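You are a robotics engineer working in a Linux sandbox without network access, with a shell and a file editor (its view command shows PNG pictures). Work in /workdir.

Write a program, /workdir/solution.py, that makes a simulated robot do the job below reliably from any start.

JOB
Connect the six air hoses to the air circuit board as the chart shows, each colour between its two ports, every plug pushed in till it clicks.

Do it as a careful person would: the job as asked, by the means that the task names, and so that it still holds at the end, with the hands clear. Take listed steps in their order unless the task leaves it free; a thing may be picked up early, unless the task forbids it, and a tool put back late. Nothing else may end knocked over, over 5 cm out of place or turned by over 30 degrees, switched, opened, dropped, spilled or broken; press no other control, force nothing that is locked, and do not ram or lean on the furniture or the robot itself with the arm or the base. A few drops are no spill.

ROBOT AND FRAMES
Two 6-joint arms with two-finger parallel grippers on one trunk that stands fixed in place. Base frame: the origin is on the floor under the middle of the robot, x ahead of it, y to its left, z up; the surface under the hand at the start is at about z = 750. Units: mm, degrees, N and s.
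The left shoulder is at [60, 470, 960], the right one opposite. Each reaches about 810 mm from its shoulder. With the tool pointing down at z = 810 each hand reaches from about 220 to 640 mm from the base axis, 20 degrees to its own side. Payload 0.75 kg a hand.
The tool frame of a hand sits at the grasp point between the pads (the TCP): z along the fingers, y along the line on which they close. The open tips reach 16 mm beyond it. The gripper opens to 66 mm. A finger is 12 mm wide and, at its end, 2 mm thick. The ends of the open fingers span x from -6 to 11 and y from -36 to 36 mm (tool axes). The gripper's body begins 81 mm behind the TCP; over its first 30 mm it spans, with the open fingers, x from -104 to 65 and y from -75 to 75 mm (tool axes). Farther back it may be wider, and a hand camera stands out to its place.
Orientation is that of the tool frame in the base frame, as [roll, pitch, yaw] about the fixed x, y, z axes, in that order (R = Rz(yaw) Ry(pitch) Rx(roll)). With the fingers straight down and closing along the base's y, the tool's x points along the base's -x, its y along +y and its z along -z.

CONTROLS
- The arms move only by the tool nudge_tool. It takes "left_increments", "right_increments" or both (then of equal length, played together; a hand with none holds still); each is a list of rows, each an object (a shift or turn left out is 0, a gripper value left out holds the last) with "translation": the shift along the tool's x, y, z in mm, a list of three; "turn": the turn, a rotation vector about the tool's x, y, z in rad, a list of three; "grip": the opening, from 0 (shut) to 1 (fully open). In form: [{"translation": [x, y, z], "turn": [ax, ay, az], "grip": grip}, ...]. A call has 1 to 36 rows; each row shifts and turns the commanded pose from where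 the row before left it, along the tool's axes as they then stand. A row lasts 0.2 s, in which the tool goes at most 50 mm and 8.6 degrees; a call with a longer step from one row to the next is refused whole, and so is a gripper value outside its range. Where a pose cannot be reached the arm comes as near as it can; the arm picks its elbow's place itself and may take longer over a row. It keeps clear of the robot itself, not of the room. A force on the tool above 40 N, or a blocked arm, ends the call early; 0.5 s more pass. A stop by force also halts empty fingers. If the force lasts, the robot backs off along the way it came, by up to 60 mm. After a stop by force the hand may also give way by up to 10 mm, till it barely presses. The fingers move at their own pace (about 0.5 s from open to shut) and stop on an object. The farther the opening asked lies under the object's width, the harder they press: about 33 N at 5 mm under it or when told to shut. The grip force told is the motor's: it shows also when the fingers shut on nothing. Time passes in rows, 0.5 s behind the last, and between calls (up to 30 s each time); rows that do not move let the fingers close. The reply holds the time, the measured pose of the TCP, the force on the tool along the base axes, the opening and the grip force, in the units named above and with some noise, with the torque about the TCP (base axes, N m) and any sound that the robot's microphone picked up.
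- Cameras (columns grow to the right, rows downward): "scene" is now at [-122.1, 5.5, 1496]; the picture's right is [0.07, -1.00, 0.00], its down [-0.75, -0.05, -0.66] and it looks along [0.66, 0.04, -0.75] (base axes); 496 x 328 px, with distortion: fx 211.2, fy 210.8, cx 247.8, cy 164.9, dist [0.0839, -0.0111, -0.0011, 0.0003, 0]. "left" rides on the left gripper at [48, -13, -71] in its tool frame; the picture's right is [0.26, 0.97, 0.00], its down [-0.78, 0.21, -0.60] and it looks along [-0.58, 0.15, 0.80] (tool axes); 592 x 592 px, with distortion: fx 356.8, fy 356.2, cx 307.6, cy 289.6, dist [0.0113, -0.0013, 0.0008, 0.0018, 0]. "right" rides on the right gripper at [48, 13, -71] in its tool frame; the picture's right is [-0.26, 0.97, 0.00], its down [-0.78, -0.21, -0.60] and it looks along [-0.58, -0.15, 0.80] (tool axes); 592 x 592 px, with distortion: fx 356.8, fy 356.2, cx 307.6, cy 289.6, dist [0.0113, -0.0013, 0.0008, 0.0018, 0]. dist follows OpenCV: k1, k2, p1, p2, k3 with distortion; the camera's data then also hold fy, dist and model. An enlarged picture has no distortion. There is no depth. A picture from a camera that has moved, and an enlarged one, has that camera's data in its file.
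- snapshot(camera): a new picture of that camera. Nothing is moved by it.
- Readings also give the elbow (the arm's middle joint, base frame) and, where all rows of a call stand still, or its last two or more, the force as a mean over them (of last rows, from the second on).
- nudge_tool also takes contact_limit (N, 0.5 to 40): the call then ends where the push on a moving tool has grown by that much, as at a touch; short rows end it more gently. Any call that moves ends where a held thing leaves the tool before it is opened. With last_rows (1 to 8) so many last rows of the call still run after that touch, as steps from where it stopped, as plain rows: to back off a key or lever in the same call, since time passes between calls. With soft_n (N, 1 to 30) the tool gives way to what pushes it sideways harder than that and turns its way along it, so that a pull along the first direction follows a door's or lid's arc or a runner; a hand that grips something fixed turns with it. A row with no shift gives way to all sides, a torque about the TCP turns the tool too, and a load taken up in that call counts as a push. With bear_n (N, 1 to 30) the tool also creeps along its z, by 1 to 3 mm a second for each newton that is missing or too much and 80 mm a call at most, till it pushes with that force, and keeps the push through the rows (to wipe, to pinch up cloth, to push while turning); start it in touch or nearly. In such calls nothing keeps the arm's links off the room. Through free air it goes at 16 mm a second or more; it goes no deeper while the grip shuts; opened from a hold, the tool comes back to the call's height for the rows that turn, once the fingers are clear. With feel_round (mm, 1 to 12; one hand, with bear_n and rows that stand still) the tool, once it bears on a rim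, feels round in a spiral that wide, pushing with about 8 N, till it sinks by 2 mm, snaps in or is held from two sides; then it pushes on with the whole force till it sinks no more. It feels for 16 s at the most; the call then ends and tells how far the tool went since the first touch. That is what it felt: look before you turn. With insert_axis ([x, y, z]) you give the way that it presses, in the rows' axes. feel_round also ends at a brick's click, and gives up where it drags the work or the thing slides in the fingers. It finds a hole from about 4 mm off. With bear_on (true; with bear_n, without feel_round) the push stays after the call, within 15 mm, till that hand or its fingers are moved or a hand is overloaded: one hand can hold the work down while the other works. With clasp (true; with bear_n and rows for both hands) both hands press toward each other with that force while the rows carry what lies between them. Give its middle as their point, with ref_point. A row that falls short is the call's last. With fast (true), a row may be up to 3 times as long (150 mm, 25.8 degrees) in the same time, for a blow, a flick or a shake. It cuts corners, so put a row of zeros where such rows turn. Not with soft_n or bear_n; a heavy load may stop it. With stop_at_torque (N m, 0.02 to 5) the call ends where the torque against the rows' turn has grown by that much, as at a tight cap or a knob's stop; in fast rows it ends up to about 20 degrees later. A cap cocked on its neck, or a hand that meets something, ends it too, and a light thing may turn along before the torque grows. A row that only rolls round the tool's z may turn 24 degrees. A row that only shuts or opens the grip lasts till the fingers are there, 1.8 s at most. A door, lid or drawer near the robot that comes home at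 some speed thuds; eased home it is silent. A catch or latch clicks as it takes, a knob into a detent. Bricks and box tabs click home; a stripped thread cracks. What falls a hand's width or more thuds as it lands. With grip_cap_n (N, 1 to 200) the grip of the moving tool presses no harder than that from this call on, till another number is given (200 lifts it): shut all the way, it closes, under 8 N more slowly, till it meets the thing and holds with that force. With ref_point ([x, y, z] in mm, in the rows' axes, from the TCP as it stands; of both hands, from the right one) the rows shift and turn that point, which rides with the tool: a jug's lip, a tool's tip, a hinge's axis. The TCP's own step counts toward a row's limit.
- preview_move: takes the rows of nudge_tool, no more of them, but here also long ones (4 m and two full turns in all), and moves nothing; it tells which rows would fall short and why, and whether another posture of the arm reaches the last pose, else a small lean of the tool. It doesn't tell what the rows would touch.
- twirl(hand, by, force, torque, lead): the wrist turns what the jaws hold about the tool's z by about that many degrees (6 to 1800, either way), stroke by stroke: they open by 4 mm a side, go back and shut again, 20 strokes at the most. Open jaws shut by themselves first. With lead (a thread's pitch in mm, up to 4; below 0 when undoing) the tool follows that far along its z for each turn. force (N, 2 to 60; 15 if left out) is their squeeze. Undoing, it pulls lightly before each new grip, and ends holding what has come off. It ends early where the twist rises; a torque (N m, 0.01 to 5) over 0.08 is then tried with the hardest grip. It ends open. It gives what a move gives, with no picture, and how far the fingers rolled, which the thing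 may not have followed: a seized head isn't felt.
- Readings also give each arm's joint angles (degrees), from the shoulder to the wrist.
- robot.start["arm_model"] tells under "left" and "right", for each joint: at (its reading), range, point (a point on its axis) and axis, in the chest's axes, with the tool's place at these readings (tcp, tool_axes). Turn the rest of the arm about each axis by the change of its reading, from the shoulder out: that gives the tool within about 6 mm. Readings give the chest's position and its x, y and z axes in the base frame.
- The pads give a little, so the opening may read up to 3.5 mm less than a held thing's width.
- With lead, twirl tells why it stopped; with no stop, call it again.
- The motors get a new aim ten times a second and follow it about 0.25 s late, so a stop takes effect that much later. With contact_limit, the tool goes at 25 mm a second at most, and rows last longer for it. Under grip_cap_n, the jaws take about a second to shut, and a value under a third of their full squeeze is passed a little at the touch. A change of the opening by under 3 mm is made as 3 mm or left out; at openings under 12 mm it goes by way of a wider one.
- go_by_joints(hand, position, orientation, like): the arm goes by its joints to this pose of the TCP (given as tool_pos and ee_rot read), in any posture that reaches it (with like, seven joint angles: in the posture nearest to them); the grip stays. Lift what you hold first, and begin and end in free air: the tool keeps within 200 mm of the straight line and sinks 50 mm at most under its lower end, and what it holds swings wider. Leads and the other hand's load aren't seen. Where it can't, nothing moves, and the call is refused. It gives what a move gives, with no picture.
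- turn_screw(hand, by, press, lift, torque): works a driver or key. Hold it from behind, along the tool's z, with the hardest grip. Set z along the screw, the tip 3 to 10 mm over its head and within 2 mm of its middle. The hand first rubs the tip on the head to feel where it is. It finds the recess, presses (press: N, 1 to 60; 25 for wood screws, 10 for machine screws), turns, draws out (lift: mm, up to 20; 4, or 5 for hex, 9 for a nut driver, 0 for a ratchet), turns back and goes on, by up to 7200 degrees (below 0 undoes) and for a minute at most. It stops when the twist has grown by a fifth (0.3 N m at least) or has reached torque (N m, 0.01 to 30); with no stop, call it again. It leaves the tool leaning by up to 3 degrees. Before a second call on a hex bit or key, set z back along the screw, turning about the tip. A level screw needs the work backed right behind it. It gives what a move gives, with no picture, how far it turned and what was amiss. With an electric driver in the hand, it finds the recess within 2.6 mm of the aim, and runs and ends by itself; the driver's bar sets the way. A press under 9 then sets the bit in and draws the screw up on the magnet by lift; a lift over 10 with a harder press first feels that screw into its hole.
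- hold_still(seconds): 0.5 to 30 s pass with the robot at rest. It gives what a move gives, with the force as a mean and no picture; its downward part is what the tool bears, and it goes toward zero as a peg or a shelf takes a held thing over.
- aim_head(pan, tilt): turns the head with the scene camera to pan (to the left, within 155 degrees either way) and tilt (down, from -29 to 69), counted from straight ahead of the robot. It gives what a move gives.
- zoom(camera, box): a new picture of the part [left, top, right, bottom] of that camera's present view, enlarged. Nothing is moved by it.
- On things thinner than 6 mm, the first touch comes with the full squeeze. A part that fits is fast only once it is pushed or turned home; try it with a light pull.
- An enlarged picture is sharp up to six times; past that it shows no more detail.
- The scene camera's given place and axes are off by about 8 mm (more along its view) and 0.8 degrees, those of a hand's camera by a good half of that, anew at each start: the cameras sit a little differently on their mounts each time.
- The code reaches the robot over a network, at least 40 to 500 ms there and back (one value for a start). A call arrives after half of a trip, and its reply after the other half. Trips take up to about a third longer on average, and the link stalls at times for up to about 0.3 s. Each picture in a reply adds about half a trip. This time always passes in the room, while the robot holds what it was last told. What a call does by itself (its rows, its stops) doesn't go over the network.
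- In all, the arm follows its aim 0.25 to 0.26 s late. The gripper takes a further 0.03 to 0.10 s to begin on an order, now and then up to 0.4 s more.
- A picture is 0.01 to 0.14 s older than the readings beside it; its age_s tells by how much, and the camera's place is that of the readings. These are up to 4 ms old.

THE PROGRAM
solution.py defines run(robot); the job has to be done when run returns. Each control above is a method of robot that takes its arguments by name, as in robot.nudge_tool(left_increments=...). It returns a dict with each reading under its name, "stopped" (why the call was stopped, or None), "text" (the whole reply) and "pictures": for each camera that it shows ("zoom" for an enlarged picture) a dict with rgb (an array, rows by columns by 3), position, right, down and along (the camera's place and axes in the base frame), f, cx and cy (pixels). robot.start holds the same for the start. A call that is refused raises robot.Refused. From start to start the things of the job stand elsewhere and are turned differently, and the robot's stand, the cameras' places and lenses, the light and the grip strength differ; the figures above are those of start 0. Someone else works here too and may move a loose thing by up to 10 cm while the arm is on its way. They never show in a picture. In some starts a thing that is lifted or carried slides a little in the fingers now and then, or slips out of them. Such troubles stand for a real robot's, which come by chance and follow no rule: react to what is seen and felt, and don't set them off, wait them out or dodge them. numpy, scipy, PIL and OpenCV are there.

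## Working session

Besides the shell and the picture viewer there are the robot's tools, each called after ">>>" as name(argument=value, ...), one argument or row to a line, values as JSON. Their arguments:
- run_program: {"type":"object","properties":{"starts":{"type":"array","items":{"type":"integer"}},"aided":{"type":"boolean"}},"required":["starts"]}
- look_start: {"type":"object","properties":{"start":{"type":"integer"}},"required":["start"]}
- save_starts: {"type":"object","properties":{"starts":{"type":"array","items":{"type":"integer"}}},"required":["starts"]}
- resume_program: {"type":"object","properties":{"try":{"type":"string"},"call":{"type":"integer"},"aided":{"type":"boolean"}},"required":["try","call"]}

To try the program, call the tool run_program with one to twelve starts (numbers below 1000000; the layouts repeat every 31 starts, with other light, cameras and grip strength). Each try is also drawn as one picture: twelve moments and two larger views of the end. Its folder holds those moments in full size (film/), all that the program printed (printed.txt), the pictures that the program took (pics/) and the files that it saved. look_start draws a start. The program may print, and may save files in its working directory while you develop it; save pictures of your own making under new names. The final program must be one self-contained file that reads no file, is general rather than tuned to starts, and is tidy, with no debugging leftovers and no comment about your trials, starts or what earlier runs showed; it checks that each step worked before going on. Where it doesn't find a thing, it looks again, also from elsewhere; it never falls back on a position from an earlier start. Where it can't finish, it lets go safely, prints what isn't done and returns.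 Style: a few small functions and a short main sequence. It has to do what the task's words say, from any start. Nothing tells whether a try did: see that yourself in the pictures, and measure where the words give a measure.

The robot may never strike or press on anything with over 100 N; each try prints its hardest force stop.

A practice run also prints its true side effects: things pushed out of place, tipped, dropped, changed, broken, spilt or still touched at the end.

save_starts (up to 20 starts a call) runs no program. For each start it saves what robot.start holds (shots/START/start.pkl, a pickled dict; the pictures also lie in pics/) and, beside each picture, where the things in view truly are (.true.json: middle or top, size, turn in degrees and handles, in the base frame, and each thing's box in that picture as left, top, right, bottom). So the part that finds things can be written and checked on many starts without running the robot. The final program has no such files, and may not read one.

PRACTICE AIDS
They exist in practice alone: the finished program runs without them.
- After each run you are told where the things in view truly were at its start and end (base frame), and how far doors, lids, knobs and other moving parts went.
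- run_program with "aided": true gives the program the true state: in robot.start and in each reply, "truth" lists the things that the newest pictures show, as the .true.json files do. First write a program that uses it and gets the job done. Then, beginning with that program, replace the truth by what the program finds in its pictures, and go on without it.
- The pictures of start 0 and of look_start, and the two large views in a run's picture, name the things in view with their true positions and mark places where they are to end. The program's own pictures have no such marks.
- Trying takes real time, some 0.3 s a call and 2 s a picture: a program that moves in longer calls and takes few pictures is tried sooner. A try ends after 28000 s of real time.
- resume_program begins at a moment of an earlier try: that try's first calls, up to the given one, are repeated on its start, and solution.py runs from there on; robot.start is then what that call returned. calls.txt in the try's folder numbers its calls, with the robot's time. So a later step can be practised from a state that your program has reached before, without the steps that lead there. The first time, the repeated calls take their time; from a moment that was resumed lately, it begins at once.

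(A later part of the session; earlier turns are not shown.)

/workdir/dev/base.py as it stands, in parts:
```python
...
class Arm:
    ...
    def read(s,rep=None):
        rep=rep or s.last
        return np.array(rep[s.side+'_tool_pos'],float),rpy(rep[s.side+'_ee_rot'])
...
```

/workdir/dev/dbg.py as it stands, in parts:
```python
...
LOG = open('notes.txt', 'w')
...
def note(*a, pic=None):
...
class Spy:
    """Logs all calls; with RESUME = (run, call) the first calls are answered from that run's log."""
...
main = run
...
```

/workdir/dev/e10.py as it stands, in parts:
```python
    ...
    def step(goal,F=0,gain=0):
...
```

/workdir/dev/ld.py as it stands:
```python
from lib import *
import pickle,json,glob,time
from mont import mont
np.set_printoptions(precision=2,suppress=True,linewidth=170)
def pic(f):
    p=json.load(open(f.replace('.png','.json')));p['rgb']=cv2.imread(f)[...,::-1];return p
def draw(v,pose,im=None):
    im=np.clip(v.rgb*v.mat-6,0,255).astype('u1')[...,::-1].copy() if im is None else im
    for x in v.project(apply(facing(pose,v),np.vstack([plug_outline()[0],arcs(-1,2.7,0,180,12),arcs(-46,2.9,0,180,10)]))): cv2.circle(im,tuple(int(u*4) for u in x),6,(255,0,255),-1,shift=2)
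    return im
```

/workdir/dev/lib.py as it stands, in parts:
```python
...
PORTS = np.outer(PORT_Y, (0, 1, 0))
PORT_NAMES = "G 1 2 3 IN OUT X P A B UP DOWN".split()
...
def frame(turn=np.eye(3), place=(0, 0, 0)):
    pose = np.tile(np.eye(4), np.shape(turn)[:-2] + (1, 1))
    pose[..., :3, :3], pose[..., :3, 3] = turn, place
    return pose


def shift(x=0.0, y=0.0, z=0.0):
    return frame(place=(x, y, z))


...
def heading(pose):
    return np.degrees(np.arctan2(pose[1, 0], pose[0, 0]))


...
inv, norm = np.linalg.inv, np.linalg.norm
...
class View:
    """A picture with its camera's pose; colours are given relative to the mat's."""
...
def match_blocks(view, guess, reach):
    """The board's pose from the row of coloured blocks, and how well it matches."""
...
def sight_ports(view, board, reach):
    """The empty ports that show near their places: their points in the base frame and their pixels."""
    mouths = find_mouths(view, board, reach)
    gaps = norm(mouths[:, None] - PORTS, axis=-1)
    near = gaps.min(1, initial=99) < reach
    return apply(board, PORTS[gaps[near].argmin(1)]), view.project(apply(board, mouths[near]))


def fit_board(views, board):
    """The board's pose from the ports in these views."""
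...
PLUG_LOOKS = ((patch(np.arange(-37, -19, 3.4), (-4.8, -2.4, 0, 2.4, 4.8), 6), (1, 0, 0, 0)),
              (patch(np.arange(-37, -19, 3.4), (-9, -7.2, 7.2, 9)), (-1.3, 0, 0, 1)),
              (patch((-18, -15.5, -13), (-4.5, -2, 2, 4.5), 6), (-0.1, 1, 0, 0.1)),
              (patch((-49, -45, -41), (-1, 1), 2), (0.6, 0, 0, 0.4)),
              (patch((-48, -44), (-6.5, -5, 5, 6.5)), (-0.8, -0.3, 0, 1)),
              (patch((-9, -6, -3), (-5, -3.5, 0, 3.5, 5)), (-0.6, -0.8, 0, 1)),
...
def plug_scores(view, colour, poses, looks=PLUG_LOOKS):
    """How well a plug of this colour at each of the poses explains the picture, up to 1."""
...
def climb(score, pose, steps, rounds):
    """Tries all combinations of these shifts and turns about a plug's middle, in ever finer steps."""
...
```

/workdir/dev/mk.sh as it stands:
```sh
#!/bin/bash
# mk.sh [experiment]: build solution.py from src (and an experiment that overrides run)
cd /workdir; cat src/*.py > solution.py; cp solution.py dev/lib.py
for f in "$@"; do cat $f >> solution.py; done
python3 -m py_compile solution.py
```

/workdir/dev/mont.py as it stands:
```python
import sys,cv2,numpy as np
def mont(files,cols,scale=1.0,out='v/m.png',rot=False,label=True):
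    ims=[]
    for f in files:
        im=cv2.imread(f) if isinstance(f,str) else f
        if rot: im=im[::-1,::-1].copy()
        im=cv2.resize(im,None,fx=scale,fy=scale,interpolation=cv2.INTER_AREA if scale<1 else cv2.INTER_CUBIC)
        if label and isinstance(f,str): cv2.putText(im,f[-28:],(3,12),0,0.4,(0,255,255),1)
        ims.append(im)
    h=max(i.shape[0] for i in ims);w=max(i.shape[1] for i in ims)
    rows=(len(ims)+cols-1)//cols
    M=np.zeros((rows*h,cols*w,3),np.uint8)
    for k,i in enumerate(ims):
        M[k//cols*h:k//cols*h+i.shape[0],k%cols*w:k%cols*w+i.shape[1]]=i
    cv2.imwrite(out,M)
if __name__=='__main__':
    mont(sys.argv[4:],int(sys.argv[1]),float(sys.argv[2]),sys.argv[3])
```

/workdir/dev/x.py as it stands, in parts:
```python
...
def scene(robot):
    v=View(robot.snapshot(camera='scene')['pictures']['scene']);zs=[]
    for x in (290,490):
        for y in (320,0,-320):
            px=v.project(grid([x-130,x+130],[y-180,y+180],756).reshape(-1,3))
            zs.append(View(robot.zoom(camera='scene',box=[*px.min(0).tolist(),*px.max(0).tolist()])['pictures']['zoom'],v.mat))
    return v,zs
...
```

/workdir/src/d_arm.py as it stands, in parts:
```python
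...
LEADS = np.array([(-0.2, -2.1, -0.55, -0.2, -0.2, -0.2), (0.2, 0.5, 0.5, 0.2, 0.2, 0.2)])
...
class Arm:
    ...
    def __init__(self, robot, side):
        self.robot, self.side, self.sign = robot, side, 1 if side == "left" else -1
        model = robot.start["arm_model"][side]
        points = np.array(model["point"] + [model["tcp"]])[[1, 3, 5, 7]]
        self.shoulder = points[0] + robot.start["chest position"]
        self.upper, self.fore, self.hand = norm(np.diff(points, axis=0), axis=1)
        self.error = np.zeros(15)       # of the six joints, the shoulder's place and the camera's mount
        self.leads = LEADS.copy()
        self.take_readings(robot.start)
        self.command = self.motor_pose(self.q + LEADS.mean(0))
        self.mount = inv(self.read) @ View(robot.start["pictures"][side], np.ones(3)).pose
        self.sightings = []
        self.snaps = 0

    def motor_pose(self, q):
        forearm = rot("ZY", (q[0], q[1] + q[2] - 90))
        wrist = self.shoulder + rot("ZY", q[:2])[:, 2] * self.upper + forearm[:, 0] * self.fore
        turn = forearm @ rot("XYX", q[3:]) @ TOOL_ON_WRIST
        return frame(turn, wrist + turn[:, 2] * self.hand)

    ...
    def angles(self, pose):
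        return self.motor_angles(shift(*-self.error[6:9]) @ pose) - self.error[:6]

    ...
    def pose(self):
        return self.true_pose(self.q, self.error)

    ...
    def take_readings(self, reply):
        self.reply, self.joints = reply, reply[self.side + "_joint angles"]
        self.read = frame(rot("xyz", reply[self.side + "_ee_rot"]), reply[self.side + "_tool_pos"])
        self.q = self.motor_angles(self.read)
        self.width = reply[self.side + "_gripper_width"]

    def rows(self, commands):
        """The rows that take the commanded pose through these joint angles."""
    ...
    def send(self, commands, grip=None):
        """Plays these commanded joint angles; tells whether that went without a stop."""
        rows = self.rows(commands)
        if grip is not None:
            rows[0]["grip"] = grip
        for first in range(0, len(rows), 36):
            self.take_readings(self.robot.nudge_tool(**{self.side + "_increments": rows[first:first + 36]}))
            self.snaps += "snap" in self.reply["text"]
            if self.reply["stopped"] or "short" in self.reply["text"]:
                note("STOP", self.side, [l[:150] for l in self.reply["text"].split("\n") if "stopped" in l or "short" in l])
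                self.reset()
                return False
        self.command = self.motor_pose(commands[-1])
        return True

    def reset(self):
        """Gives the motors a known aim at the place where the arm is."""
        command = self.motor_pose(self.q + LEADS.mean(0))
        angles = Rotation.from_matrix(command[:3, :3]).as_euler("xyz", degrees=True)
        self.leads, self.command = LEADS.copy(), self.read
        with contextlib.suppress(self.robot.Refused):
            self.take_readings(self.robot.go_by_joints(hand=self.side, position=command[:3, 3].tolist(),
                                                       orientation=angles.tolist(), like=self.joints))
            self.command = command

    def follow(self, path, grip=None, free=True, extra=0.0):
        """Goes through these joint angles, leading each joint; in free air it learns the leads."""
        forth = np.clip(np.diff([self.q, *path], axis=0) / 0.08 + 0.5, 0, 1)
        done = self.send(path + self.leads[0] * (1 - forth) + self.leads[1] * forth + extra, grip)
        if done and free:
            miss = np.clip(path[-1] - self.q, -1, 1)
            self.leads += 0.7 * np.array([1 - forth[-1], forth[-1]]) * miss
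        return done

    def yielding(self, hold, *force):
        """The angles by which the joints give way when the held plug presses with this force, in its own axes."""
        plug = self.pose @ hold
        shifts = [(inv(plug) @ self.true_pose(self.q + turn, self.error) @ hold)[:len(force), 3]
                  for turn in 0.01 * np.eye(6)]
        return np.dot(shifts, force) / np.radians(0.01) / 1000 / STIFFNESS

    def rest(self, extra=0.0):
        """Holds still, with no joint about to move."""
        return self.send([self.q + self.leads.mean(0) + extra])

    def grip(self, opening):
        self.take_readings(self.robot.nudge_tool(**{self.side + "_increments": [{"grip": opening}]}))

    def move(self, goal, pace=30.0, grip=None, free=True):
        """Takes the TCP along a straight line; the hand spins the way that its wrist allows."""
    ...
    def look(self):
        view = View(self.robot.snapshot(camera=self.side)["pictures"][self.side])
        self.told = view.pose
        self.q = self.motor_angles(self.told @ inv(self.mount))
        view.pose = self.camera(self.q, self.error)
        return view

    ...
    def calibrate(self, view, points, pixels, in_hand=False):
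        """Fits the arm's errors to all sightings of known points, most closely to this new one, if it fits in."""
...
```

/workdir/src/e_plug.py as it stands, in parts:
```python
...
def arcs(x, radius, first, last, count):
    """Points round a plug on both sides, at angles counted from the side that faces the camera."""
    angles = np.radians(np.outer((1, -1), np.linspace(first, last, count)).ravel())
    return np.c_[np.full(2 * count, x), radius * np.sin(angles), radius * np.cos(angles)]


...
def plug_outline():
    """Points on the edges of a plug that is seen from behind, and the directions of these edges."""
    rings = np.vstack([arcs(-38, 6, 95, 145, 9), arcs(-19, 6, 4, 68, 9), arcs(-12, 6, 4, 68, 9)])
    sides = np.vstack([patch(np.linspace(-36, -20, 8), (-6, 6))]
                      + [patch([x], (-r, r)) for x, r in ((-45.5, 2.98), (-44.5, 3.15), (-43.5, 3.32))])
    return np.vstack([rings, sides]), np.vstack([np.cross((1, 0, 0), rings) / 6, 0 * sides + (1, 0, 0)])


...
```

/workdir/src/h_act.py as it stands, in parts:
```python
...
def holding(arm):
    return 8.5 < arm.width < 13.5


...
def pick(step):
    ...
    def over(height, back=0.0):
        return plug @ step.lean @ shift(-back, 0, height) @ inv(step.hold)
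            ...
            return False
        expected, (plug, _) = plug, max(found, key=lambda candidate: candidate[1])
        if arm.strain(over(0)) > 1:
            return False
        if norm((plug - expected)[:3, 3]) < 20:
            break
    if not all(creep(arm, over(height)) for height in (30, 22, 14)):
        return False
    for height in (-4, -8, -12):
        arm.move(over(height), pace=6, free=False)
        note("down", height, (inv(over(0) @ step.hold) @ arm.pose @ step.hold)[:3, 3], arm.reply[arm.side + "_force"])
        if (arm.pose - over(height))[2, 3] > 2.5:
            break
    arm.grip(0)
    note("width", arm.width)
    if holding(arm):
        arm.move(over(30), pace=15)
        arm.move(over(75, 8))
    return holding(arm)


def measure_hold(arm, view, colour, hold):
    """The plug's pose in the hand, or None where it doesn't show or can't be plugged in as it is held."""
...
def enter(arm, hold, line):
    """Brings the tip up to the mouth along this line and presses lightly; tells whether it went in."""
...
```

```bash
cd /workdir && python3 - <<'E'
s=open('src/e_plug.py').read()
s=s.replace("arcs(-38, 6, 95, 145, 9)","arcs(-37.4, 6, 95, 145, 9)")
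open('src/e_plug.py','w').write(s)
s=open('src/d_arm.py').read()
s=s.replace('''        self.command = self.motor_pose(commands[-1])
        return True
''','''        self.command = self.motor_pose(commands[-1])
        if norm((self.command - self.read)[:3, 3]) > 55:       # so far off, the robot would drop the aim itself
            self.reset()
        return True
''')
s=s.replace('''            self.leads += 0.7 * np''','''            self.leads += 0.5 * np''')
s=s.replace('''        self.leads, self.command = LEADS.copy(), self.read
''','''        self.command = self.read
''').replace('''        command = self.motor_pose(self.q + LEADS.mean(0))
        angles''','''        command = self.motor_pose(self.q + self.leads.mean(0))
        angles''')
s=s.replace('''            miss = np.clip(path[-1] - self.q, -1, 1)
            self.leads += 0.5 * np.array([1 - forth[-1], forth[-1]]) * miss
''','''            learnt = 0.5 * np.array([1 - forth[-1], forth[-1]]) * np.clip(path[-1] - self.q, -1, 1)
            self.leads = np.clip(self.leads + learnt, LEADS - 1.5, LEADS + 1.5)
''')
open('src/d_arm.py','w').write(s)
s=open('src/h_act.py').read()
a=s.index("    for height in (-4, -8, -12):");b=s.index("    arm.grip(0)")
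s=s[:a]+'''    for height in range(6, -15, -4):
        arm.move(over(height), pace=3, free=False)
        if (arm.pose - over(height))[2, 3] > 3:
            break
    note("down", height, (inv(over(0) @ step.hold) @ arm.pose @ step.hold)[:3, 3], arm.reply[arm.side + "_force"])
    arm.move(shift(z=-2.5) @ arm.pose, free=False)
'''+s[b:]
open('src/h_act.py','w').write(s)
E
cat > dev/e14.py <<'E'

class Done(Exception): pass
def ramp(arm,hold,variant):
    start,snaps=arm.pose@hold,arm.snaps;out=[]
    for k,f in enumerate((12,14,16,18,20,22,24,27)):
        arm.rest(arm.yielding(hold,f,0,(0,2,4)[variant]))
        out.append((inv(start)@arm.pose@hold)[:3,3])
        if arm.snaps>snaps or out[-1][0]>7: break
    print('  v',variant,'F',f,'snap',arm.snaps-snaps,*out[-3:],arm.reply[arm.side+'_force'],file=LOG)
def plug_in(step,board):
    arm,hold=step.arm,step.hold
    for n,port in enumerate((4,4,4,6,6,6,8,8,8,11,11,11,3,3,3) if arm.sign<0 else (0,0,0,2,2,2,4,4,4,5,5,5)):
        goal=board@shift(*PORTS[port]);turn=(goal@inv(hold))[:3,:3]
        arm.move(frame(turn,goal[:3,3]-turn@(0,-22*arm.sign,70)))
        view=arm.look();arm.calibrate(view,*sight_ports(view,board,8))
        if not holding(arm) or (hold:=measure_hold(arm,view,step.colour,hold)) is None: break
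        arm.move(goal@shift(-26,0,20)@inv(hold))
        if enter(arm,hold,goal):
            ramp(arm,hold,(n+n//3)%3);arm.rest();home=arm.pose@hold
            for f in (8,11,13,15,18,21):
                arm.rest(arm.yielding(hold,-f));d=(inv(home)@arm.pose@hold)[0,3]
                if d<-2:break
            print('  out at',f,file=LOG)
        arm.move(goal@shift(-25)@inv(hold),pace=8,free=False)
    raise Done
def run(robot):
    try: main(Spy(robot))
    except Done: pass
E
dev/mk.sh dev/dbg.py dev/e14.py
```

```text
(no output)
```

>>> run_program(
  starts=[5,9],
  aided=true,
)

```text
start 5: the program ran to its end; ended at 416 s after 437 calls; force stops 2, the hardest at 40 N; side effects: yellow hose b is still touched; picture: runs/035_start5/film.png
truly, at the start (base frame, mm): green air hose middle [262.0, 79.0, 753.0]; green hose plug middle [272.0, 199.0, 756.0], turned -178.0 degrees; green hose plug middle [253.0, -42.0, 756.0], turned -98.0 degrees; red air hose middle [311.0, -242.0, 753.0]; red hose plug middle [293.0, -86.0, 756.0], turned 174.0 degrees; red hose plug middle [330.0, -397.0, 756.0], turned 153.0 degrees; black air hose middle [265.0, -77.0, 753.0]; black hose plug middle [297.0, 40.0, 756.0], turned 163.0 degrees; black hose plug middle [240.0, -195.0, 756.0], turned 168.0 degrees; blue air hose middle [346.0, -48.0, 753.0]; blue hose plug middle [368.0, 131.0, 756.0], turned 170.0 degrees; blue hose plug middle [340.0, -228.0, 756.0], turned -179.0 degrees; yellow air hose middle [452.0, -43.0, 753.0]; yellow hose plug middle [460.0, 98.0, 756.0], turned -1.0 degrees; yellow hose plug middle [444.0, -184.0, 756.0], turned 176.0 degrees; tall black liner middle [466.0, 347.0, 781.0], turned -90.0 degrees
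truly, at the end (base frame, mm): green air hose middle [262.0, 79.0, 753.0]; green hose plug middle [272.0, 199.0, 756.0], turned -178.0 degrees; green hose plug middle [253.0, -42.0, 756.0], turned -98.0 degrees; orange air hose middle [213.0, -180.0, 753.0]; orange hose plug middle [216.0, -301.0, 756.0], turned -178.0 degrees; red air hose middle [311.0, -242.0, 753.0]; red hose plug middle [293.0, -86.0, 756.0], turned 176.0 degrees; red hose plug middle [330.0, -397.0, 756.0], turned 161.0 degrees; black air hose middle [265.0, -77.0, 753.0]; black hose plug middle [297.0, 40.0, 756.0], turned 163.0 degrees; black hose plug middle [240.0, -195.0, 756.0], turned 168.0 degrees; blue air hose middle [332.0, -46.0, 753.0]; blue hose plug middle [368.0, 131.0, 756.0], turned 169.0 degrees; blue hose plug middle [320.0, -224.0, 756.0], turned 11.0 degrees; yellow air hose middle [416.0, -79.0, 762.0]; yellow hose plug middle [332.0, -149.0, 756.0], turned 97.0 degrees

start 9: the program ran to its end; ended at 241 s after 246 calls; force stops 0; side effects: yellow hose a is still touched; picture: runs/035_start9/film.png
truly, at the start (base frame, mm): green air hose middle [244.0, 295.0, 753.0]; green hose plug middle [221.0, 414.0, 756.0], turned -163.0 degrees; green hose plug middle [266.0, 176.0, 756.0], turned -109.0 degrees; orange air hose middle [230.0, -77.0, 753.0]; orange hose plug middle [238.0, 44.0, 756.0], turned -15.0 degrees; orange hose plug middle [221.0, -197.0, 756.0], turned 180.0 degrees; red air hose middle [290.0, 13.0, 753.0]; red hose plug middle [308.0, 168.0, 756.0], turned 170.0 degrees; red hose plug middle [271.0, -142.0, 756.0], turned 135.0 degrees; black air hose middle [332.0, 206.0, 753.0]; black hose plug middle [323.0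, 326.0, 756.0], turned -169.0 degrees; black hose plug middle [340.0, 85.0, 756.0], turned -117.0 degrees; blue air hose middle [389.0, -55.0, 753.0]; blue hose plug middle [371.0, 125.0, 756.0], turned -175.0 degrees; blue hose plug middle [407.0, -235.0, 756.0], turned -176.0 degrees; yellow air hose middle [464.0, 160.0, 753.0]
truly, at the end (base frame, mm): green air hose middle [244.0, 295.0, 753.0]; green hose plug middle [221.0, 414.0, 756.0], turned -163.0 degrees; green hose plug middle [266.0, 176.0, 756.0], turned -109.0 degrees; orange air hose middle [230.0, -77.0, 753.0]; orange hose plug middle [238.0, 44.0, 756.0], turned -15.0 degrees; orange hose plug middle [221.0, -197.0, 756.0], turned 180.0 degrees; red air hose middle [290.0, 13.0, 753.0]; red hose plug middle [308.0, 168.0, 756.0], turned 170.0 degrees; red hose plug middle [271.0, -142.0, 756.0], turned 135.0 degrees; black air hose middle [332.0, 206.0, 753.0]; black hose plug middle [323.0, 326.0, 756.0], turned -174.0 degrees; black hose plug middle [340.0, 85.0, 756.0], turned -172.0 degrees; blue air hose middle [389.0, -55.0, 753.0]; blue hose plug middle [365.0, 124.0, 756.0], turned 11.0 degrees; blue hose plug middle [406.0, -236.0, 756.0], turned -174.0 degrees; yellow air hose middle [384.0, 158.0, 790.0]
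```

```bash
cd /workdir; for r in runs/035_start*; do tail -n +16 $r/notes.txt | grep -v " cal \|heard: snap" | sed 's/stopped in row.*limit/force/; s/(the readings.*//; s/\(held [^]]*]\)[^]]*]/\1/; s/enter \([^]]*]\)[^]]*]\([^]]*]\)[^]]*][^]]*][^]]*]/enter \1\2/' | cut -c1-130 | tr -s ' '; done
```

```text
 #48 down -6 [-0.1 1.5 0.3] [-12.9, -13.5, 13.1]
 #50 width 10.8
 #55 held [-0.3 0.6 0.8 0. -0.3 1. ] 0.44 0.58
 #67 enter [-3.5 -0.3 0.1] [-1. 0. 0.4] [6.3 0.7 0.7]
 v 0 F 18 snap 1 [ 0.1 -0.1 -0. ] [ 0.1 -0.3 0.3] [ 4.3 -0.3 0.7] [-11.3, 8.7, -5.2]
 out at 13
 #76 heard: pop
 #79 held [-0.5 -0.7 -0.9 0. 1.8 -1.3] 0.39 0.58
 #91 enter [-4.7 0.5 0.6] [-0.2 -0.2 0.7] [5.9 0.1 0.5]
 v 1 F 27 snap 0 [0.8 0.2 1.3] [0.9 0.3 1.5] [0.8 0.3 1.7] [-5.8, -7.0, 0.7]
 out at 15
 #113 held [ 1.2 -0.6 0.8 0. -4. -0.6] 0.42 0.51
 #125 enter [-2.3 -0.8 0.4] [-0. 2.3 0.5] [0.2 1.8 0.3]
 #129 held [-2.3 0.8 -0.7 0. 4.8 0.4] 0.33 0.68
 #141 enter [-3.3 0.4 -0.4] [0.7 0.3 1.1] [6.3 0.7 0.4]
 v 1 F 16 snap 1 [ 0.1 -0.1 -0. ] [ 1.7 -0.5 1. ] [ 2.8 -0.7 1.7] [-17.1, -1.7, -6.9]
 #149 heard: pop
 out at 15
 #153 held [-0.3 -0.2 1.7 -0. -3. -0.5] 0.43 0.75
 #165 enter [-3.4 -0.3 0.5] [0. 0.3 0.9] [4.7 0.6 0.5]
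 v 2 F 27 snap 0 [ 3.4 -0.1 2.5] [ 4. -0.2 2.8] [ 5.2 -0.3 3.3] [-2.0, -2.0, -0.2]
 out at 18
 #183 heard: pop
 #186 held [-0.3 -0. 0.4 -0. -1.2 -0.2] 0.39 0.75
 #198 enter [-3.1 -0.1 0.3] [0.3 0.3 0.9] [4.9 0.4 0.6]
 v 0 F 22 snap 1 [ 1.1 -0.2 0.1] [ 3.1 -0.4 1.1] [ 4.9 -0.4 1.9] [-24.4, -2.3, -5.8]
 out at 13
 #209 heard: pop
 #212 held [-0.3 0.2 -2.3 0. 3.9 0.6] 0.36 0.72
 #224 enter [-3.5 0.2 -0.8] [1. 0.4 0.8] [5.7 0.4 0.7]
 v 2 F 14 snap 1 [1.2 0.1 0.4] [3.9 0.1 1.9] [-15.6, -1.9, -7.3]
 out at 15
 #232 heard: pop
 #235 held [-0.3 -0. -1.2 -0. 2.3 -0.2] 0.29 0.72
 #247 enter [-2.7 -0.7 0.2] [-1.6 0.1 -0.5] [4.3 0.6 0.4]
 v 0 F 27 snap 1 [ 1.7 -0.2 0.4] [ 3. -0.3 1.4] [ 5.7 -0.1 2.4] [-27.1, -0.2, -4.7]
 out at 15
 #261 heard: pop
 #264 held [-0.6 -0. -2.5 0. 4.6 0. ] 0.3 0.71
 #276 enter [-3.6 0.3 -0.2] [0.3 0.2 0.9] [5.2 0.4 0.4]
 v 1 F 18 snap 1 [ 1.5 -0.4 0.4] [ 2.4 -0.2 1.5] [ 4. -0.4 2.2] [-16.5, 0.7, -6.7]
 out at 15
 #286 heard: pop
 #289 held [-0.1 0.2 -1.5 0. 2.8 0.3] 0.39 0.67
 #301 enter [-3.4 0.3 -0.4] [-2.3 0.2 -1. ] [-2.1 0.2 -0.9]
 #305 held [-0.3 -0.1 -0.4 0. 0.9 -0.3] 0.32 0.71
 #317 enter [-3.9 1. -0.2] [-3. 0.1 -0.5] [3.7 0. 0.7]
 v 1 F 27 snap 0 [3.4 0. 2.4] [3.6 0. 2.4] [4.1 0.1 3.2] [-31.5, -0.9, -5.3]
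 out at 15
 #334 held [-1.1 -0.1 -0.3 -0. -0.8 -0.1] 0.36 0.72
 #346 enter [-3. 0.2 -0.2] [-2.5 0.1 -0.3] [ 4.5 0.2 -0. ]
 v 2 F 20 snap 1 [0.2 0.1 0.1] [ 1.3 -0.2 1.1] [4.4 0.1 3.6] [-18.9, 0.5, -4.9]
 out at 18
 #358 heard: pop
 #361 held [ 0.7 0.1 1.1 -0. -3.3 0.5] 0.44 0.76
 #373 enter [-2.3 -1.4 -1.4] [-2.1 -0.2 -1.6] [-1.9 0.8 -1.6]
 #377 held [-0.6 0.1 0.5 -0. -0.3 -0. ] 0.43 0.74
 #389 enter [-2.9 -0.9 -0.8] [-2.6 -0.3 -1.7] [3.9 0.4 0.1]
 v 2 F 20 snap 1 [1.4 0.1 1.5] [3.9 0.2 2.5] [5.9 0.4 2.7] [4.9, 12.1, 5.0]
 out at 13
 #402 heard: pop
 #405 held [-0.5 -0. -1.8 -0. 3.4 -0. ] 0.3 0.72
 #417 STOP right ['force at 40 N 
 #418 enter [-3.9 -0.3 -0.4] [-0.8 0.6 0.9] [ 3.9 1. -0.4]
 v 0 F 27 snap 0 [ 3.9 -0.2 2.8] [ 4.2 -0.2 3. ] [ 4.5 -0. 3.4] [-1.1, -1.6, -0.1]
 out at 18
STEP #38 t=35 yellow 2 left cost 3.6 [449.8 293.5] 87 tilt 25 roll -10 0 seated 0 failed 0
 #41 look [(array([3.4, 0.6, 1.5]), np.float64(0.61))]
 #46 down 2 [ 0.2 -1.2 5.2] [-10.1, 4.4, 11.8]
 #48 width 10.9
 #53 held [-1.9 0.6 -0.7 -0. 0.6 1.5] 0.39 0.82
 #65 enter [-2.6 0.2 -0.6] [ 1.6 -0.1 0.4] [6.4 0.1 0.4]
 v 0 F 18 snap 1 [0.5 0.2 0.3] [0.5 0. 0.2] [3.1 0.1 1.6] [-15.5, 1.6, -4.9]
 out at 15
 #75 heard: pop
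 #78 held [-0.4 -0.4 -0.4 -0. 0.8 -0.9] 0.48 0.78
 #90 enter [-2.5 0.2 -0. ] [-1.4 -0.5 -0.4] [ 5.6 -0. 0.6]
 v 1 F 20 snap 1 [ 0.6 -0.2 0.4] [ 0.7 -0.2 0.3] [ 4.7 -0.3 2.3] [-18.0, 2.4, -6.8]
 out at 15
 #101 heard: pop
 #104 held [-0.3 -0.1 -0.8 0. 1.4 -0.1] 0.45 0.8
 #116 enter [-3.1 0.6 0.3] [-0.4 -0.2 0.9] [ 6. -0.4 0.5]
 v 2 F 16 snap 1 [ 0.2 -0.1 0.4] [ 2.2 -0.2 1.7] [ 4. -0. 2.8] [-18.9, 2.5, -6.3]
 out at 15
 #125 heard: pop
 #128 held [ 0.3 0. -2. 0. 2.7 -0.3] 0.49 0.83
 #140 enter [-3. -0.2 -0.1] [-2.8 -0.6 -1.2] [-2.5 -0.8 -0.9]
 #144 held [-0.6 -0. 0.4 0. 0.4 0.4] 0.49 0.82
 #156 enter [-3.3 0. 0.1] [-0. -0.3 0.9] [ 5.7 -0.8 0.5]
 v 2 F 16 snap 1 [ 0. -0.1 0. ] [1. 0.2 1.1] [3.4 0.4 2.3] [-14.0, 1.4, -6.4]
 out at 13
 #164 heard: pop
 #167 held [-0.5 -0.1 -1. -0. 2. -0. ] 0.49 0.83
 #179 enter [-3.3 0.8 -1. ] [-0.6 -0.6 0.1] [ 4.8 -0.9 -0.1]
 v 0 F 18 snap 1 [ 0.2 -0.1 0.2] [2.3 0. 1.5] [3.6 0.1 2.3] [-17.9, 3.9, -3.7]
 out at 15
 #189 heard: pop
 #192 held [ 0.7 0.2 -0.5 -0. -0.4 -0.2] 0.55 0.83
 #204 enter [-3. -0.4 0.3] [-0.8 1.3 0.5] [4.1 1.3 0.2]
 v 2 F 27 snap 0 [ 3.3 -0.5 2.5] [ 4.8 -0.4 3.8] [ 8.1 -0.5 6.2] [-0.9, 0.0, -0.8]
 out at 13
 #222 held [-5.6 0.1 -2.2 0. -0.9 0.7] 0.6 0.88
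 #234 enter [-2.3 -0.4 0.5] [-0.6 -0.7 0.4] [ 4.8 -0.9 0.5]
 v 0 F 16 snap 1 [0.1 0. 0. ] [0.3 0. 0.1] [2.7 0.1 0.6] [-13.5, -0.6, -4.1]
 out at 15
 #243 heard: pop
 #246 held [ 0.2 -0.1 2.9 -0. -7.1 -0.1] 0.53 0.82
```

```bash
cd /workdir && python3 - <<'E'
s=open('src/d_arm.py').read()
s=s.replace('''            self.snaps += "snap" in self.reply["text"]
''','')
s=s.replace('''        self.width = reply[self.side + "_gripper_width"]
''','''        self.width = reply[self.side + "_gripper_width"]
        self.snaps += "snap" in reply["text"]
''')
s=s.replace('''        self.sightings = []
        self.snaps = 0
''','''        self.sightings = []
''').replace('''        self.leads = LEADS.copy()
        self.take''','''        self.leads, self.snaps = LEADS.copy(), 0
        self.take''')
open('src/d_arm.py','w').write(s)
E
grep -n "heard" runs/035_start5/notes.txt | tr '\n' ' ' | sed 's/heard://g'
cat > dev/e14.py <<'E'

class Done(Exception): pass
def ramp(arm,hold,variant):
    start,snaps=arm.pose@hold,arm.snaps;out=[]
    st=lambda:(inv(start)@arm.pose@hold)[:3,3]
    for k,(f,o) in enumerate(zip((15,17,19,21,22,23,24,25),((0,0),(0,0),(0,.8),(.8,0),(-.8,0),(0,-.8),(0,0),(0,0)))):
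        if variant==0:
            arm.rest(arm.yielding(hold,f,0,1));out.append('%d:%.1f,%.1f'%(f,*st()[::2]))
            if arm.snaps>snaps: break
            arm.follow([arm.angles(start@shift(st()[0]+0.5,*o)@inv(hold))],free=False,extra=arm.yielding(hold,8));out.append('(%.1f)'%st()[2])
        if variant==1:
            arm.follow([arm.angles(start@shift(st()[0]+1,*o)@inv(hold))],free=False,extra=arm.yielding(hold,f-3,0,1.5));out.append('%d:%.1f,%.1f'%(f,*st()[::2]))
        if variant==2:
            lead=arm.leads.mean(0);lead[1]=arm.leads[1,1]-0.1
            arm.send([arm.angles(start@shift(st()[0],*o)@inv(hold))+lead+arm.yielding(hold,f,0,1)]);out.append('%d:%.1f,%.1f'%(f,*st()[::2]))
        if arm.snaps>snaps or st()[0]>8: break
    return 'v%d %s %s'%(variant,'SNAP' if arm.snaps>snaps else 'none',' '.join(out))
def plug_in(step,board):
    arm,hold=step.arm,step.hold
    for n,port in enumerate((4,4,4,6,6,6,8,8,8,11,11,11,9,9,9,5,5,5) if arm.sign<0 else (0,0,0,2,2,2,4,4,4,1,1,1,3,3,3)):
        goal=board@shift(*PORTS[port]);turn=(goal@inv(hold))[:3,:3]
        arm.move(frame(turn,goal[:3,3]-turn@(0,-22*arm.sign,70)))
        view=arm.look();arm.calibrate(view,*sight_ports(view,board,8))
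        if not holding(arm) or (hold:=measure_hold(arm,view,step.colour,hold)) is None: break
        arm.move(goal@shift(-26,0,20)@inv(hold))
        ok=enter(arm,hold,goal);print('R',port,(inv(goal)@arm.pose@hold)[:3,3],'tilt %.0f'%np.degrees(np.arcsin(hold[2,0])),end=' ',file=LOG2)
        if ok:
            r=ramp(arm,hold,(n+n//3)%3);arm.rest();home=arm.pose@hold
            for f in (8,13,15,18,21):
                arm.rest(arm.yielding(hold,-f));d=(inv(home)@arm.pose@hold)[0,3]
                if d<-2:break
            print(r,'out',f,end='',file=LOG2)
        print(file=LOG2,flush=True)
        arm.move(goal@shift(-25)@inv(hold),pace=8,free=False)
    raise Done
LOG2=open('ramp.txt','w')
def run(robot):
    try: main(Spy(robot))
    except Done: pass
E
dev/mk.sh dev/dbg.py dev/e14.py
```

```text
21:  #71  snap 24:  #76  pop 36:  #144  snap 38:  #149  pop 43:  #174  snap 46:  #183  pop 50:  #204  snap 53:  #209  pop 57:  #226  snap 60:  #232  pop 64:  #255  snap 67:  #261  pop 71:  #280  snap 74:  #286  pop 86:  #351  snap 89:  #358  pop 96:  #396  snap 99:  #402  pop 
```

>>> run_program(
  starts=[5,9,14],
  aided=true,
)

```text
start 5: the program ran to its end; ended at 463 s after 481 calls; force stops 1, the hardest at 40 N; side effects: yellow hose b is still touched; picture: runs/036_start5/film.png
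truly, at the start (base frame, mm): green air hose middle [262.0, 79.0, 753.0]; green hose plug middle [272.0, 199.0, 756.0], turned -178.0 degrees; green hose plug middle [253.0, -42.0, 756.0], turned -98.0 degrees; red air hose middle [311.0, -242.0, 753.0]; red hose plug middle [293.0, -86.0, 756.0], turned 174.0 degrees; red hose plug middle [330.0, -397.0, 756.0], turned 153.0 degrees; black air hose middle [265.0, -77.0, 753.0]; black hose plug middle [297.0, 40.0, 756.0], turned 163.0 degrees; black hose plug middle [240.0, -195.0, 756.0], turned 168.0 degrees; blue air hose middle [346.0, -48.0, 753.0]; blue hose plug middle [368.0, 131.0, 756.0], turned 170.0 degrees; blue hose plug middle [340.0, -228.0, 756.0], turned -179.0 degrees; yellow air hose middle [452.0, -43.0, 753.0]; yellow hose plug middle [460.0, 98.0, 756.0], turned -1.0 degrees; yellow hose plug middle [444.0, -184.0, 756.0], turned 176.0 degrees; tall black liner middle [466.0, 347.0, 781.0], turned -90.0 degrees
truly, at the end (base frame, mm): green air hose middle [262.0, 79.0, 753.0]; green hose plug middle [272.0, 199.0, 756.0], turned -178.0 degrees; green hose plug middle [253.0, -42.0, 756.0], turned -98.0 degrees; orange air hose middle [213.0, -180.0, 753.0]; orange hose plug middle [216.0, -301.0, 756.0], turned -178.0 degrees; red air hose middle [310.0, -242.0, 753.0]; red hose plug middle [293.0, -86.0, 756.0], turned 172.0 degrees; red hose plug middle [330.0, -397.0, 756.0], turned 170.0 degrees; black air hose middle [265.0, -77.0, 753.0]; black hose plug middle [297.0, 40.0, 756.0], turned 163.0 degrees; black hose plug middle [240.0, -195.0, 756.0], turned 168.0 degrees; blue air hose middle [337.0, -48.0, 753.0]; blue hose plug middle [368.0, 131.0, 756.0], turned 168.0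 degrees; blue hose plug middle [319.0, -226.0, 756.0], turned 179.0 degrees; yellow air hose middle [401.0, -167.0, 767.0]; yellow hose plug middle [327.0, -164.0, 756.0], turned 22.0 degrees

start 9: the program ran to its end; ended at 391 s after 415 calls; force stops 1, the hardest at 40 N; side effects: yellow hose a is still touched; picture: runs/036_start9/film.png
truly, at the start (base frame, mm): green air hose middle [244.0, 295.0, 753.0]; green hose plug middle [221.0, 414.0, 756.0], turned -163.0 degrees; green hose plug middle [266.0, 176.0, 756.0], turned -109.0 degrees; orange air hose middle [230.0, -77.0, 753.0]; orange hose plug middle [238.0, 44.0, 756.0], turned -15.0 degrees; orange hose plug middle [221.0, -197.0, 756.0], turned 180.0 degrees; red air hose middle [290.0, 13.0, 753.0]; red hose plug middle [308.0, 168.0, 756.0], turned 170.0 degrees; red hose plug middle [271.0, -142.0, 756.0], turned 135.0 degrees; black air hose middle [332.0, 206.0, 753.0]; black hose plug middle [323.0, 326.0, 756.0], turned -169.0 degrees; black hose plug middle [340.0, 85.0, 756.0], turned -117.0 degrees; blue air hose middle [389.0, -55.0, 753.0]; blue hose plug middle [371.0, 125.0, 756.0], turned -175.0 degrees; blue hose plug middle [407.0, -235.0, 756.0], turned -176.0 degrees; yellow air hose middle [464.0, 160.0, 753.0]
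truly, at the end (base frame, mm): green air hose middle [244.0, 295.0, 753.0]; green hose plug middle [221.0, 414.0, 756.0], turned -163.0 degrees; green hose plug middle [266.0, 176.0, 756.0], turned -109.0 degrees; orange air hose middle [230.0, -77.0, 753.0]; orange hose plug middle [238.0, 44.0, 756.0], turned -15.0 degrees; orange hose plug middle [221.0, -197.0, 756.0], turned 180.0 degrees; red air hose middle [290.0, 13.0, 753.0]; red hose plug middle [308.0, 168.0, 756.0], turned 170.0 degrees; red hose plug middle [271.0, -142.0, 756.0], turned 135.0 degrees; black air hose middle [324.0, 204.0, 753.0]; black hose plug middle [322.0, 325.0, 756.0], turned -4.0 degrees; black hose plug middle [340.0, 84.0, 756.0], turned -170.0 degrees; blue air hose middle [387.0, -56.0, 753.0]; blue hose plug middle [356.0, 122.0, 756.0], turned 15.0 degrees; blue hose plug middle [407.0, -235.0, 756.0], turned 174.0 degrees; yellow air hose middle [367.0, 176.0, 771.0]

start 14: the program ran to its end; ended at 228 s after 198 calls; force stops 2, the hardest at 40 N; side effects: none; picture: runs/036_start14/film.png
truly, at the start (base frame, mm): green air hose middle [240.0, 74.0, 753.0]; green hose plug middle [281.0, 188.0, 756.0], turned 167.0 degrees; orange air hose middle [252.0, -98.0, 753.0]; orange hose plug middle [252.0, 23.0, 756.0], turned -11.0 degrees; orange hose plug middle [250.0, -219.0, 756.0], turned -177.0 degrees; red air hose middle [343.0, -220.0, 753.0]; red hose plug middle [304.0, -69.0, 756.0], turned -169.0 degrees; red hose plug middle [380.0, -372.0, 756.0], turned 176.0 degrees; black air hose middle [368.0, 205.0, 753.0]; black hose plug middle [404.0, 320.0, 756.0], turned 168.0 degrees; black hose plug middle [330.0, 90.0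, 756.0], turned -173.0 degrees; blue air hose middle [361.0, -32.0, 753.0]; blue hose plug middle [366.0, 149.0, 756.0], turned 178.0 degrees; blue hose plug middle [355.0, -213.0, 756.0], turned 177.0 degrees; yellow air hose middle [437.0, 59.0, 753.0]; yellow hose plug middle [461.0, 198.0, 756.0], turned -7.0 degrees
truly, at the end (base frame, mm): green air hose middle [240.0, 74.0, 753.0]; green hose plug middle [281.0, 188.0, 756.0], turned 167.0 degrees; orange air hose middle [252.0, -98.0, 753.0]; orange hose plug middle [252.0, 23.0, 756.0], turned -11.0 degrees; orange hose plug middle [250.0, -219.0, 756.0], turned -177.0 degrees; red air hose middle [343.0, -220.0, 753.0]; red hose plug middle [304.0, -69.0, 756.0], turned -170.0 degrees; red hose plug middle [380.0, -372.0, 756.0], turned 155.0 degrees; black air hose middle [361.0, 207.0, 756.0]; black hose plug middle [396.0, 323.0, 756.0], turned -18.0 degrees; black hose plug middle [321.0, 93.0, 756.0], turned 161.0 degrees; blue air hose middle [347.0, -33.0, 753.0]; blue hose plug middle [355.0, 148.0, 756.0], turned -6.0 degrees; blue hose plug middle [355.0, -214.0, 756.0], turned -178.0 degrees; yellow air hose middle [374.0, -20.0, 766.0]; yellow hose plug middle [492.0, 3.0, 791.0], turned 1.0 degrees
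```

```bash
cd /workdir; for r in runs/036_start*; do echo $r; grep -c STOP $r/notes.txt; grep "STEP\|down" $r/notes.txt; cat $r/ramp.txt | tr -s ' '; done
```

```text
runs/036_start14
2
STEP #38 t=41 yellow 2 left cost 3.6 [455.9 206.1] 80 tilt 25 roll -10 0 seated 0 failed 0
  #47 down -2 [ 0.9 -1.2  4.5] [-12.8, 10.2, 14.6]
R 0 [5.9 0.3 1.3] tilt 25 v0 SNAP 15:0.7,0.5 (0.7) 17:3.9,1.6 out 15
R 0 [6. 0.4 1.3] tilt 26 v1 SNAP 15:0.7,-0.1 17:4.2,0.4 out 18
R 0 [6. 0.5 1. ] tilt 20 v2 SNAP 15:2.0,0.4 17:3.5,0.3 out 18
R 2 [-1.2 -0.3 -0.3] tilt 19 
R 2 [6.2 0.3 0.8] tilt 18 v2 SNAP 15:0.4,0.3 17:4.1,0.7 out 15
R 2 [-1. 0.2 -0.7] tilt 11 
R 4 [ 5.5 -0.7 1.3] tilt 12 v2 none 15:2.2,0.1 17:14.0,29.8 out 8
runs/036_start5
1
STEP #38 t=36 yellow IN right cost 4.6 [ 442.3 -184.1] -92 tilt 25 roll 0 0 seated 0 failed 0
  #47 down -2 [-0.   0.   2.2] [-5.5, -3.8, 9.9]
R 4 [5.8 0.5 0.7] tilt 24 v0 SNAP 15:0.6,0.1 (0.1) 17:3.1,0.7 (1.0) out 15
R 4 [5.2 0.3 0.8] tilt 21 v1 SNAP 15:0.7,-0.0 17:1.2,-0.1 19:5.5,0.3 out 13
R 4 [4.6 0.8 0.1] tilt 23 v2 none 15:0.4,-0.2 17:0.6,-0.2 19:0.8,-0.3 21:1.3,-0.3 22:1.7,-0.4 23:1.5,0.1 24:1.5,0.1 25:0.9,0.1 out 13
R 6 [5.1 0.7 0.4] tilt 22 v1 SNAP 15:0.5,0.0 17:1.2,0.2 19:5.2,1.5 out 13
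R 6 [5. 0.4 0.4] tilt 24 v2 SNAP 15:0.3,-0.0 17:0.5,-0.2 19:1.0,-0.2 21:1.1,0.1 22:1.6,0.2 23:5.3,0.8 out 15
R 6 [4.8 0.5 0.5] tilt 25 v0 SNAP 15:0.7,-0.1 (-0.1) 17:1.0,-0.1 (0.0) 19:1.2,0.1 (0.2) 21:2.7,1.1 (1.2) 22:5.4,2.1 out 13
R 8 [5.5 0.5 0.6] tilt 30 v2 SNAP 15:0.2,-0.0 17:0.4,-0.3 19:2.3,0.0 21:4.6,0.1 out 15
R 8 [5.3 0.7 0.3] tilt 30 v0 SNAP 15:0.3,0.1 (0.1) 17:1.2,0.5 (1.1) out 18
R 8 [5. 0.5 0.8] tilt 26 v1 SNAP 15:0.2,-0.0 17:0.9,-0.2 19:1.2,0.0 21:5.2,1.5 out 13
R 11 [-1.8 -0.8 -1.2] tilt 29 
R 11 [4.6 0.2 0.6] tilt 30 v1 SNAP 15:0.1,-0.1 17:1.7,0.1 19:2.3,0.1 21:5.0,1.3 out 15
R 11 [ 5.2 0.2 -0.4] tilt 32 v2 none 15:0.2,-0.1 17:0.4,-0.2 19:0.5,-0.3 21:0.8,-0.2 22:1.0,-0.2 23:1.0,-0.2 24:1.0,-0.2 25:1.7,0.2 out 21
R 9 [-1.8 -0. -1.1] tilt 29 
R 9 [4.6 0.4 0.8] tilt 30 v2 SNAP 15:0.2,-0.0 17:0.6,0.0 19:0.7,-0.0 21:1.8,-0.0 22:2.2,-0.0 23:2.7,-0.0 24:3.4,0.1 25:5.1,-0.0 out 18
R 9 [-1.8 -0.2 -1.3] tilt 30 
R 5 [4.9 0.3 0.6] tilt 32 v2 none 15:0.3,-0.2 17:0.4,-0.3 19:1.1,-0.3 21:1.3,-0.4 22:1.8,-0.2 23:2.3,-0.1 24:2.4,-0.2 25:2.5,-0.3 out 21
R 5 [5.8 0.8 0.3] tilt 27 v0 SNAP 15:0.7,0.2 (0.8) out 13
R 5 [5.1 0.7 0.6] tilt 28 v1 SNAP 15:0.5,-0.0 17:1.2,-0.2 19:4.8,1.2 out 15
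runs/036_start9
1
STEP #38 t=35 yellow 2 left cost 4.1 [450.2 293.5] 88 tilt 25 roll -10 0 seated 0 failed 0
  #47 down -2 [-0.1 -2.1  4. ] [-4.4, 1.7, 15.2]
R 0 [ 6.4 -0.3 0.4] tilt 25 v0 SNAP 15:0.5,-0.0 (-0.1) 17:3.4,1.2 out 18
R 0 [ 6.2 -0.6 0.2] tilt 21 v1 SNAP 15:0.3,0.1 17:0.5,0.1 19:4.5,1.7 out 18
R 0 [ 4.9 -0.7 -0. ] tilt 17 v2 SNAP 15:0.2,0.0 17:0.4,0.0 19:0.7,-0.2 21:1.1,-0.3 22:5.5,1.0 out 13
R 2 [5.5 0.9 0.3] tilt 18 v1 SNAP 15:0.1,-0.0 17:0.3,-0.1 19:4.1,0.5 out 15
R 2 [ 5. -0.2 0.4] tilt 18 v2 SNAP 15:0.3,0.2 17:1.0,0.2 19:4.7,0.8 out 15
R 2 [ 5.9 -0.1 1.1] tilt 18 v0 SNAP 15:0.5,-0.2 (-0.2) 17:4.4,1.1 out 13
R 4 [5.2 0.3 0.3] tilt 21 v2 SNAP 15:0.4,-0.1 17:0.5,-0.3 19:0.7,-0.2 21:1.0,-0.2 22:0.8,-0.1 23:1.5,0.0 24:5.4,1.1 out 13
R 4 [ 5. -0.3 0. ] tilt 23 v0 SNAP 15:0.1,0.1 (0.2) 17:0.3,0.2 (0.2) 19:4.4,2.0 out 13
R 4 [ 4.6 -0.2 0.5] tilt 26 v1 SNAP 15:0.3,-0.0 17:0.7,-0.1 19:4.5,2.1 out 18
R 1 [ 4.3 -0.8 0.9] tilt 25 v0 SNAP 15:0.4,0.3 (0.3) 17:1.3,0.7 (1.5) 19:5.0,2.1 out 15
R 1 [ 4.1 -0.3 0.4] tilt 25 v1 SNAP 15:0.2,0.0 17:0.6,-0.1 19:0.8,-0.1 21:5.7,2.6 out 15
R 1 [ 3.9 -0.4 0.5] tilt 29 v2 SNAP 15:0.8,0.3 17:1.0,0.2 19:1.5,0.2 21:1.8,0.2 22:1.9,0.1 23:6.0,1.3 out 18
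R 3 [5.5 0.3 0.3] tilt 26 v1 SNAP 15:0.2,-0.0 17:0.6,-0.1 19:0.8,-0.2 21:1.8,0.0 22:4.8,1.2 out 15
R 3 [ 5.1 -0.2 0.4] tilt 28 v2 SNAP 15:0.6,0.1 17:0.8,0.2 19:1.0,0.1 21:2.0,0.3 22:4.9,1.0 out 15
R 3 [ 5.3 -0.1 0.3] tilt 28 v0 SNAP 15:0.4,0.1 (0.3) 17:3.6,1.5 out 15
```

```bash
cd /workdir && cat > dev/t11.py <<'E'
from ld import *
N = PORT_NAMES.index
chart={c: (N(a), N(b)) for c, a, b in (('black', 'G', '1'), ('yellow', '2', 'IN'), ('blue', '3', 'P'), ('green', 'OUT', 'X'), ('red', 'A', 'DOWN'), ('orange', 'B', 'UP'))}
sc=sorted(glob.glob('runs/030_start5/pics/*scene.png'))[1:]
def sv(f):
    n=int(f.split('/')[-1][:3]);v=View(pic(f));return v,[View(pic(f'runs/030_start5/pics/{n+k:03d}_zoom.png'),v.mat) for k in range(1,7)]
v,zs=sv(sc[0]);board=fit_board(zs[3:],match_blocks(v,shift(550,0,792),120)[0]);print(board[:3,3],heading(board))
for f in sc[1::3]+sc[-1:]:
    v,zs=sv(f);out={}
    for c in chart:
        for p in chart[c]:
            m=board@shift(*PORTS[p])
            P,s=max((climb(lambda t:plug_scores(z,c,t,PLUG_LOOKS[:5]),m@shift(8),(3,0.5,0,0,0,0),3) for z in zs[3:]),key=lambda r:r[1])
            out[p]='%s %.1f,%.1f %.2f'%(PORT_NAMES[p],*(inv(m)@P)[:2,3],s) if s>0.03 else '-'
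    print(f[-13:],' | '.join(out[p] for p in range(12)))
mont([np.clip(z.rgb*z.mat-6,0,255).astype('u1')[...,::-1] for z in zs[3:]],3,1.2,'v/m.png')
E
dev/mk.sh; python3 dev/t11.py
```

```text
[ 506.7  -110.54  792.  ] -0.6150970775048831
037_scene.png G 18.5,1.7 0.12 | 1 17.0,1.8 0.12 | - | 3 12.5,1.8 0.03 | - | OUT 17.7,-1.5 0.07 | - | - | - | - | - | -
187_scene.png G 18.5,1.7 0.12 | 1 18.5,1.8 0.13 | 2 13.2,1.7 0.52 | - | IN 11.8,0.8 0.75 | OUT 18.5,-1.5 0.07 | - | - | - | - | - | -
336_scene.png G 11.8,1.7 0.11 | 1 18.5,1.8 0.13 | 2 13.2,1.7 0.55 | 3 11.0,1.8 0.15 | IN 11.8,0.6 0.76 | OUT 18.5,-1.2 0.07 | - | P 13.3,-0.4 0.73 | - | - | - | -
447_scene.png G 12.5,1.8 0.13 | 1 14.8,1.8 0.47 | 2 13.2,1.7 0.53 | 3 11.8,1.8 0.15 | IN 11.8,0.8 0.76 | OUT 18.5,-1.5 0.07 | X 9.5,-1.5 0.83 | P 12.5,-0.2 0.75 | - | - | - | -
623_scene.png G 12.5,1.8 0.13 | 1 14.0,1.8 0.47 | 2 13.2,1.7 0.53 | 3 11.8,1.8 0.15 | IN 11.8,0.8 0.76 | OUT 11.8,-0.5 0.64 | X 9.5,-1.2 0.83 | P 13.3,-0.4 0.75 | A 11.8,-0.6 0.96 | - | - | -
746_scene.png G 12.5,1.8 0.13 | 1 14.8,1.8 0.49 | 2 13.2,1.7 0.54 | 3 11.8,1.8 0.15 | IN 11.8,0.8 0.75 | OUT 11.8,-0.5 0.65 | X 9.5,-1.1 0.83 | P 13.3,-0.4 0.73 | A 11.8,-0.9 0.94 | B 11.7,-1.8 0.60 | UP 11.0,-1.7 0.43 | DOWN 11.0,-1.8 0.57
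746_scene.png G 12.5,1.8 0.13 | 1 14.8,1.8 0.49 | 2 13.2,1.7 0.54 | 3 11.8,1.8 0.15 | IN 11.8,0.8 0.75 | OUT 11.8,-0.5 0.65 | X 9.5,-1.1 0.83 | P 13.3,-0.4 0.73 | A 11.8,-0.9 0.94 | B 11.7,-1.8 0.60 | UP 11.0,-1.7 0.43 | DOWN 11.0,-1.8 0.57
```

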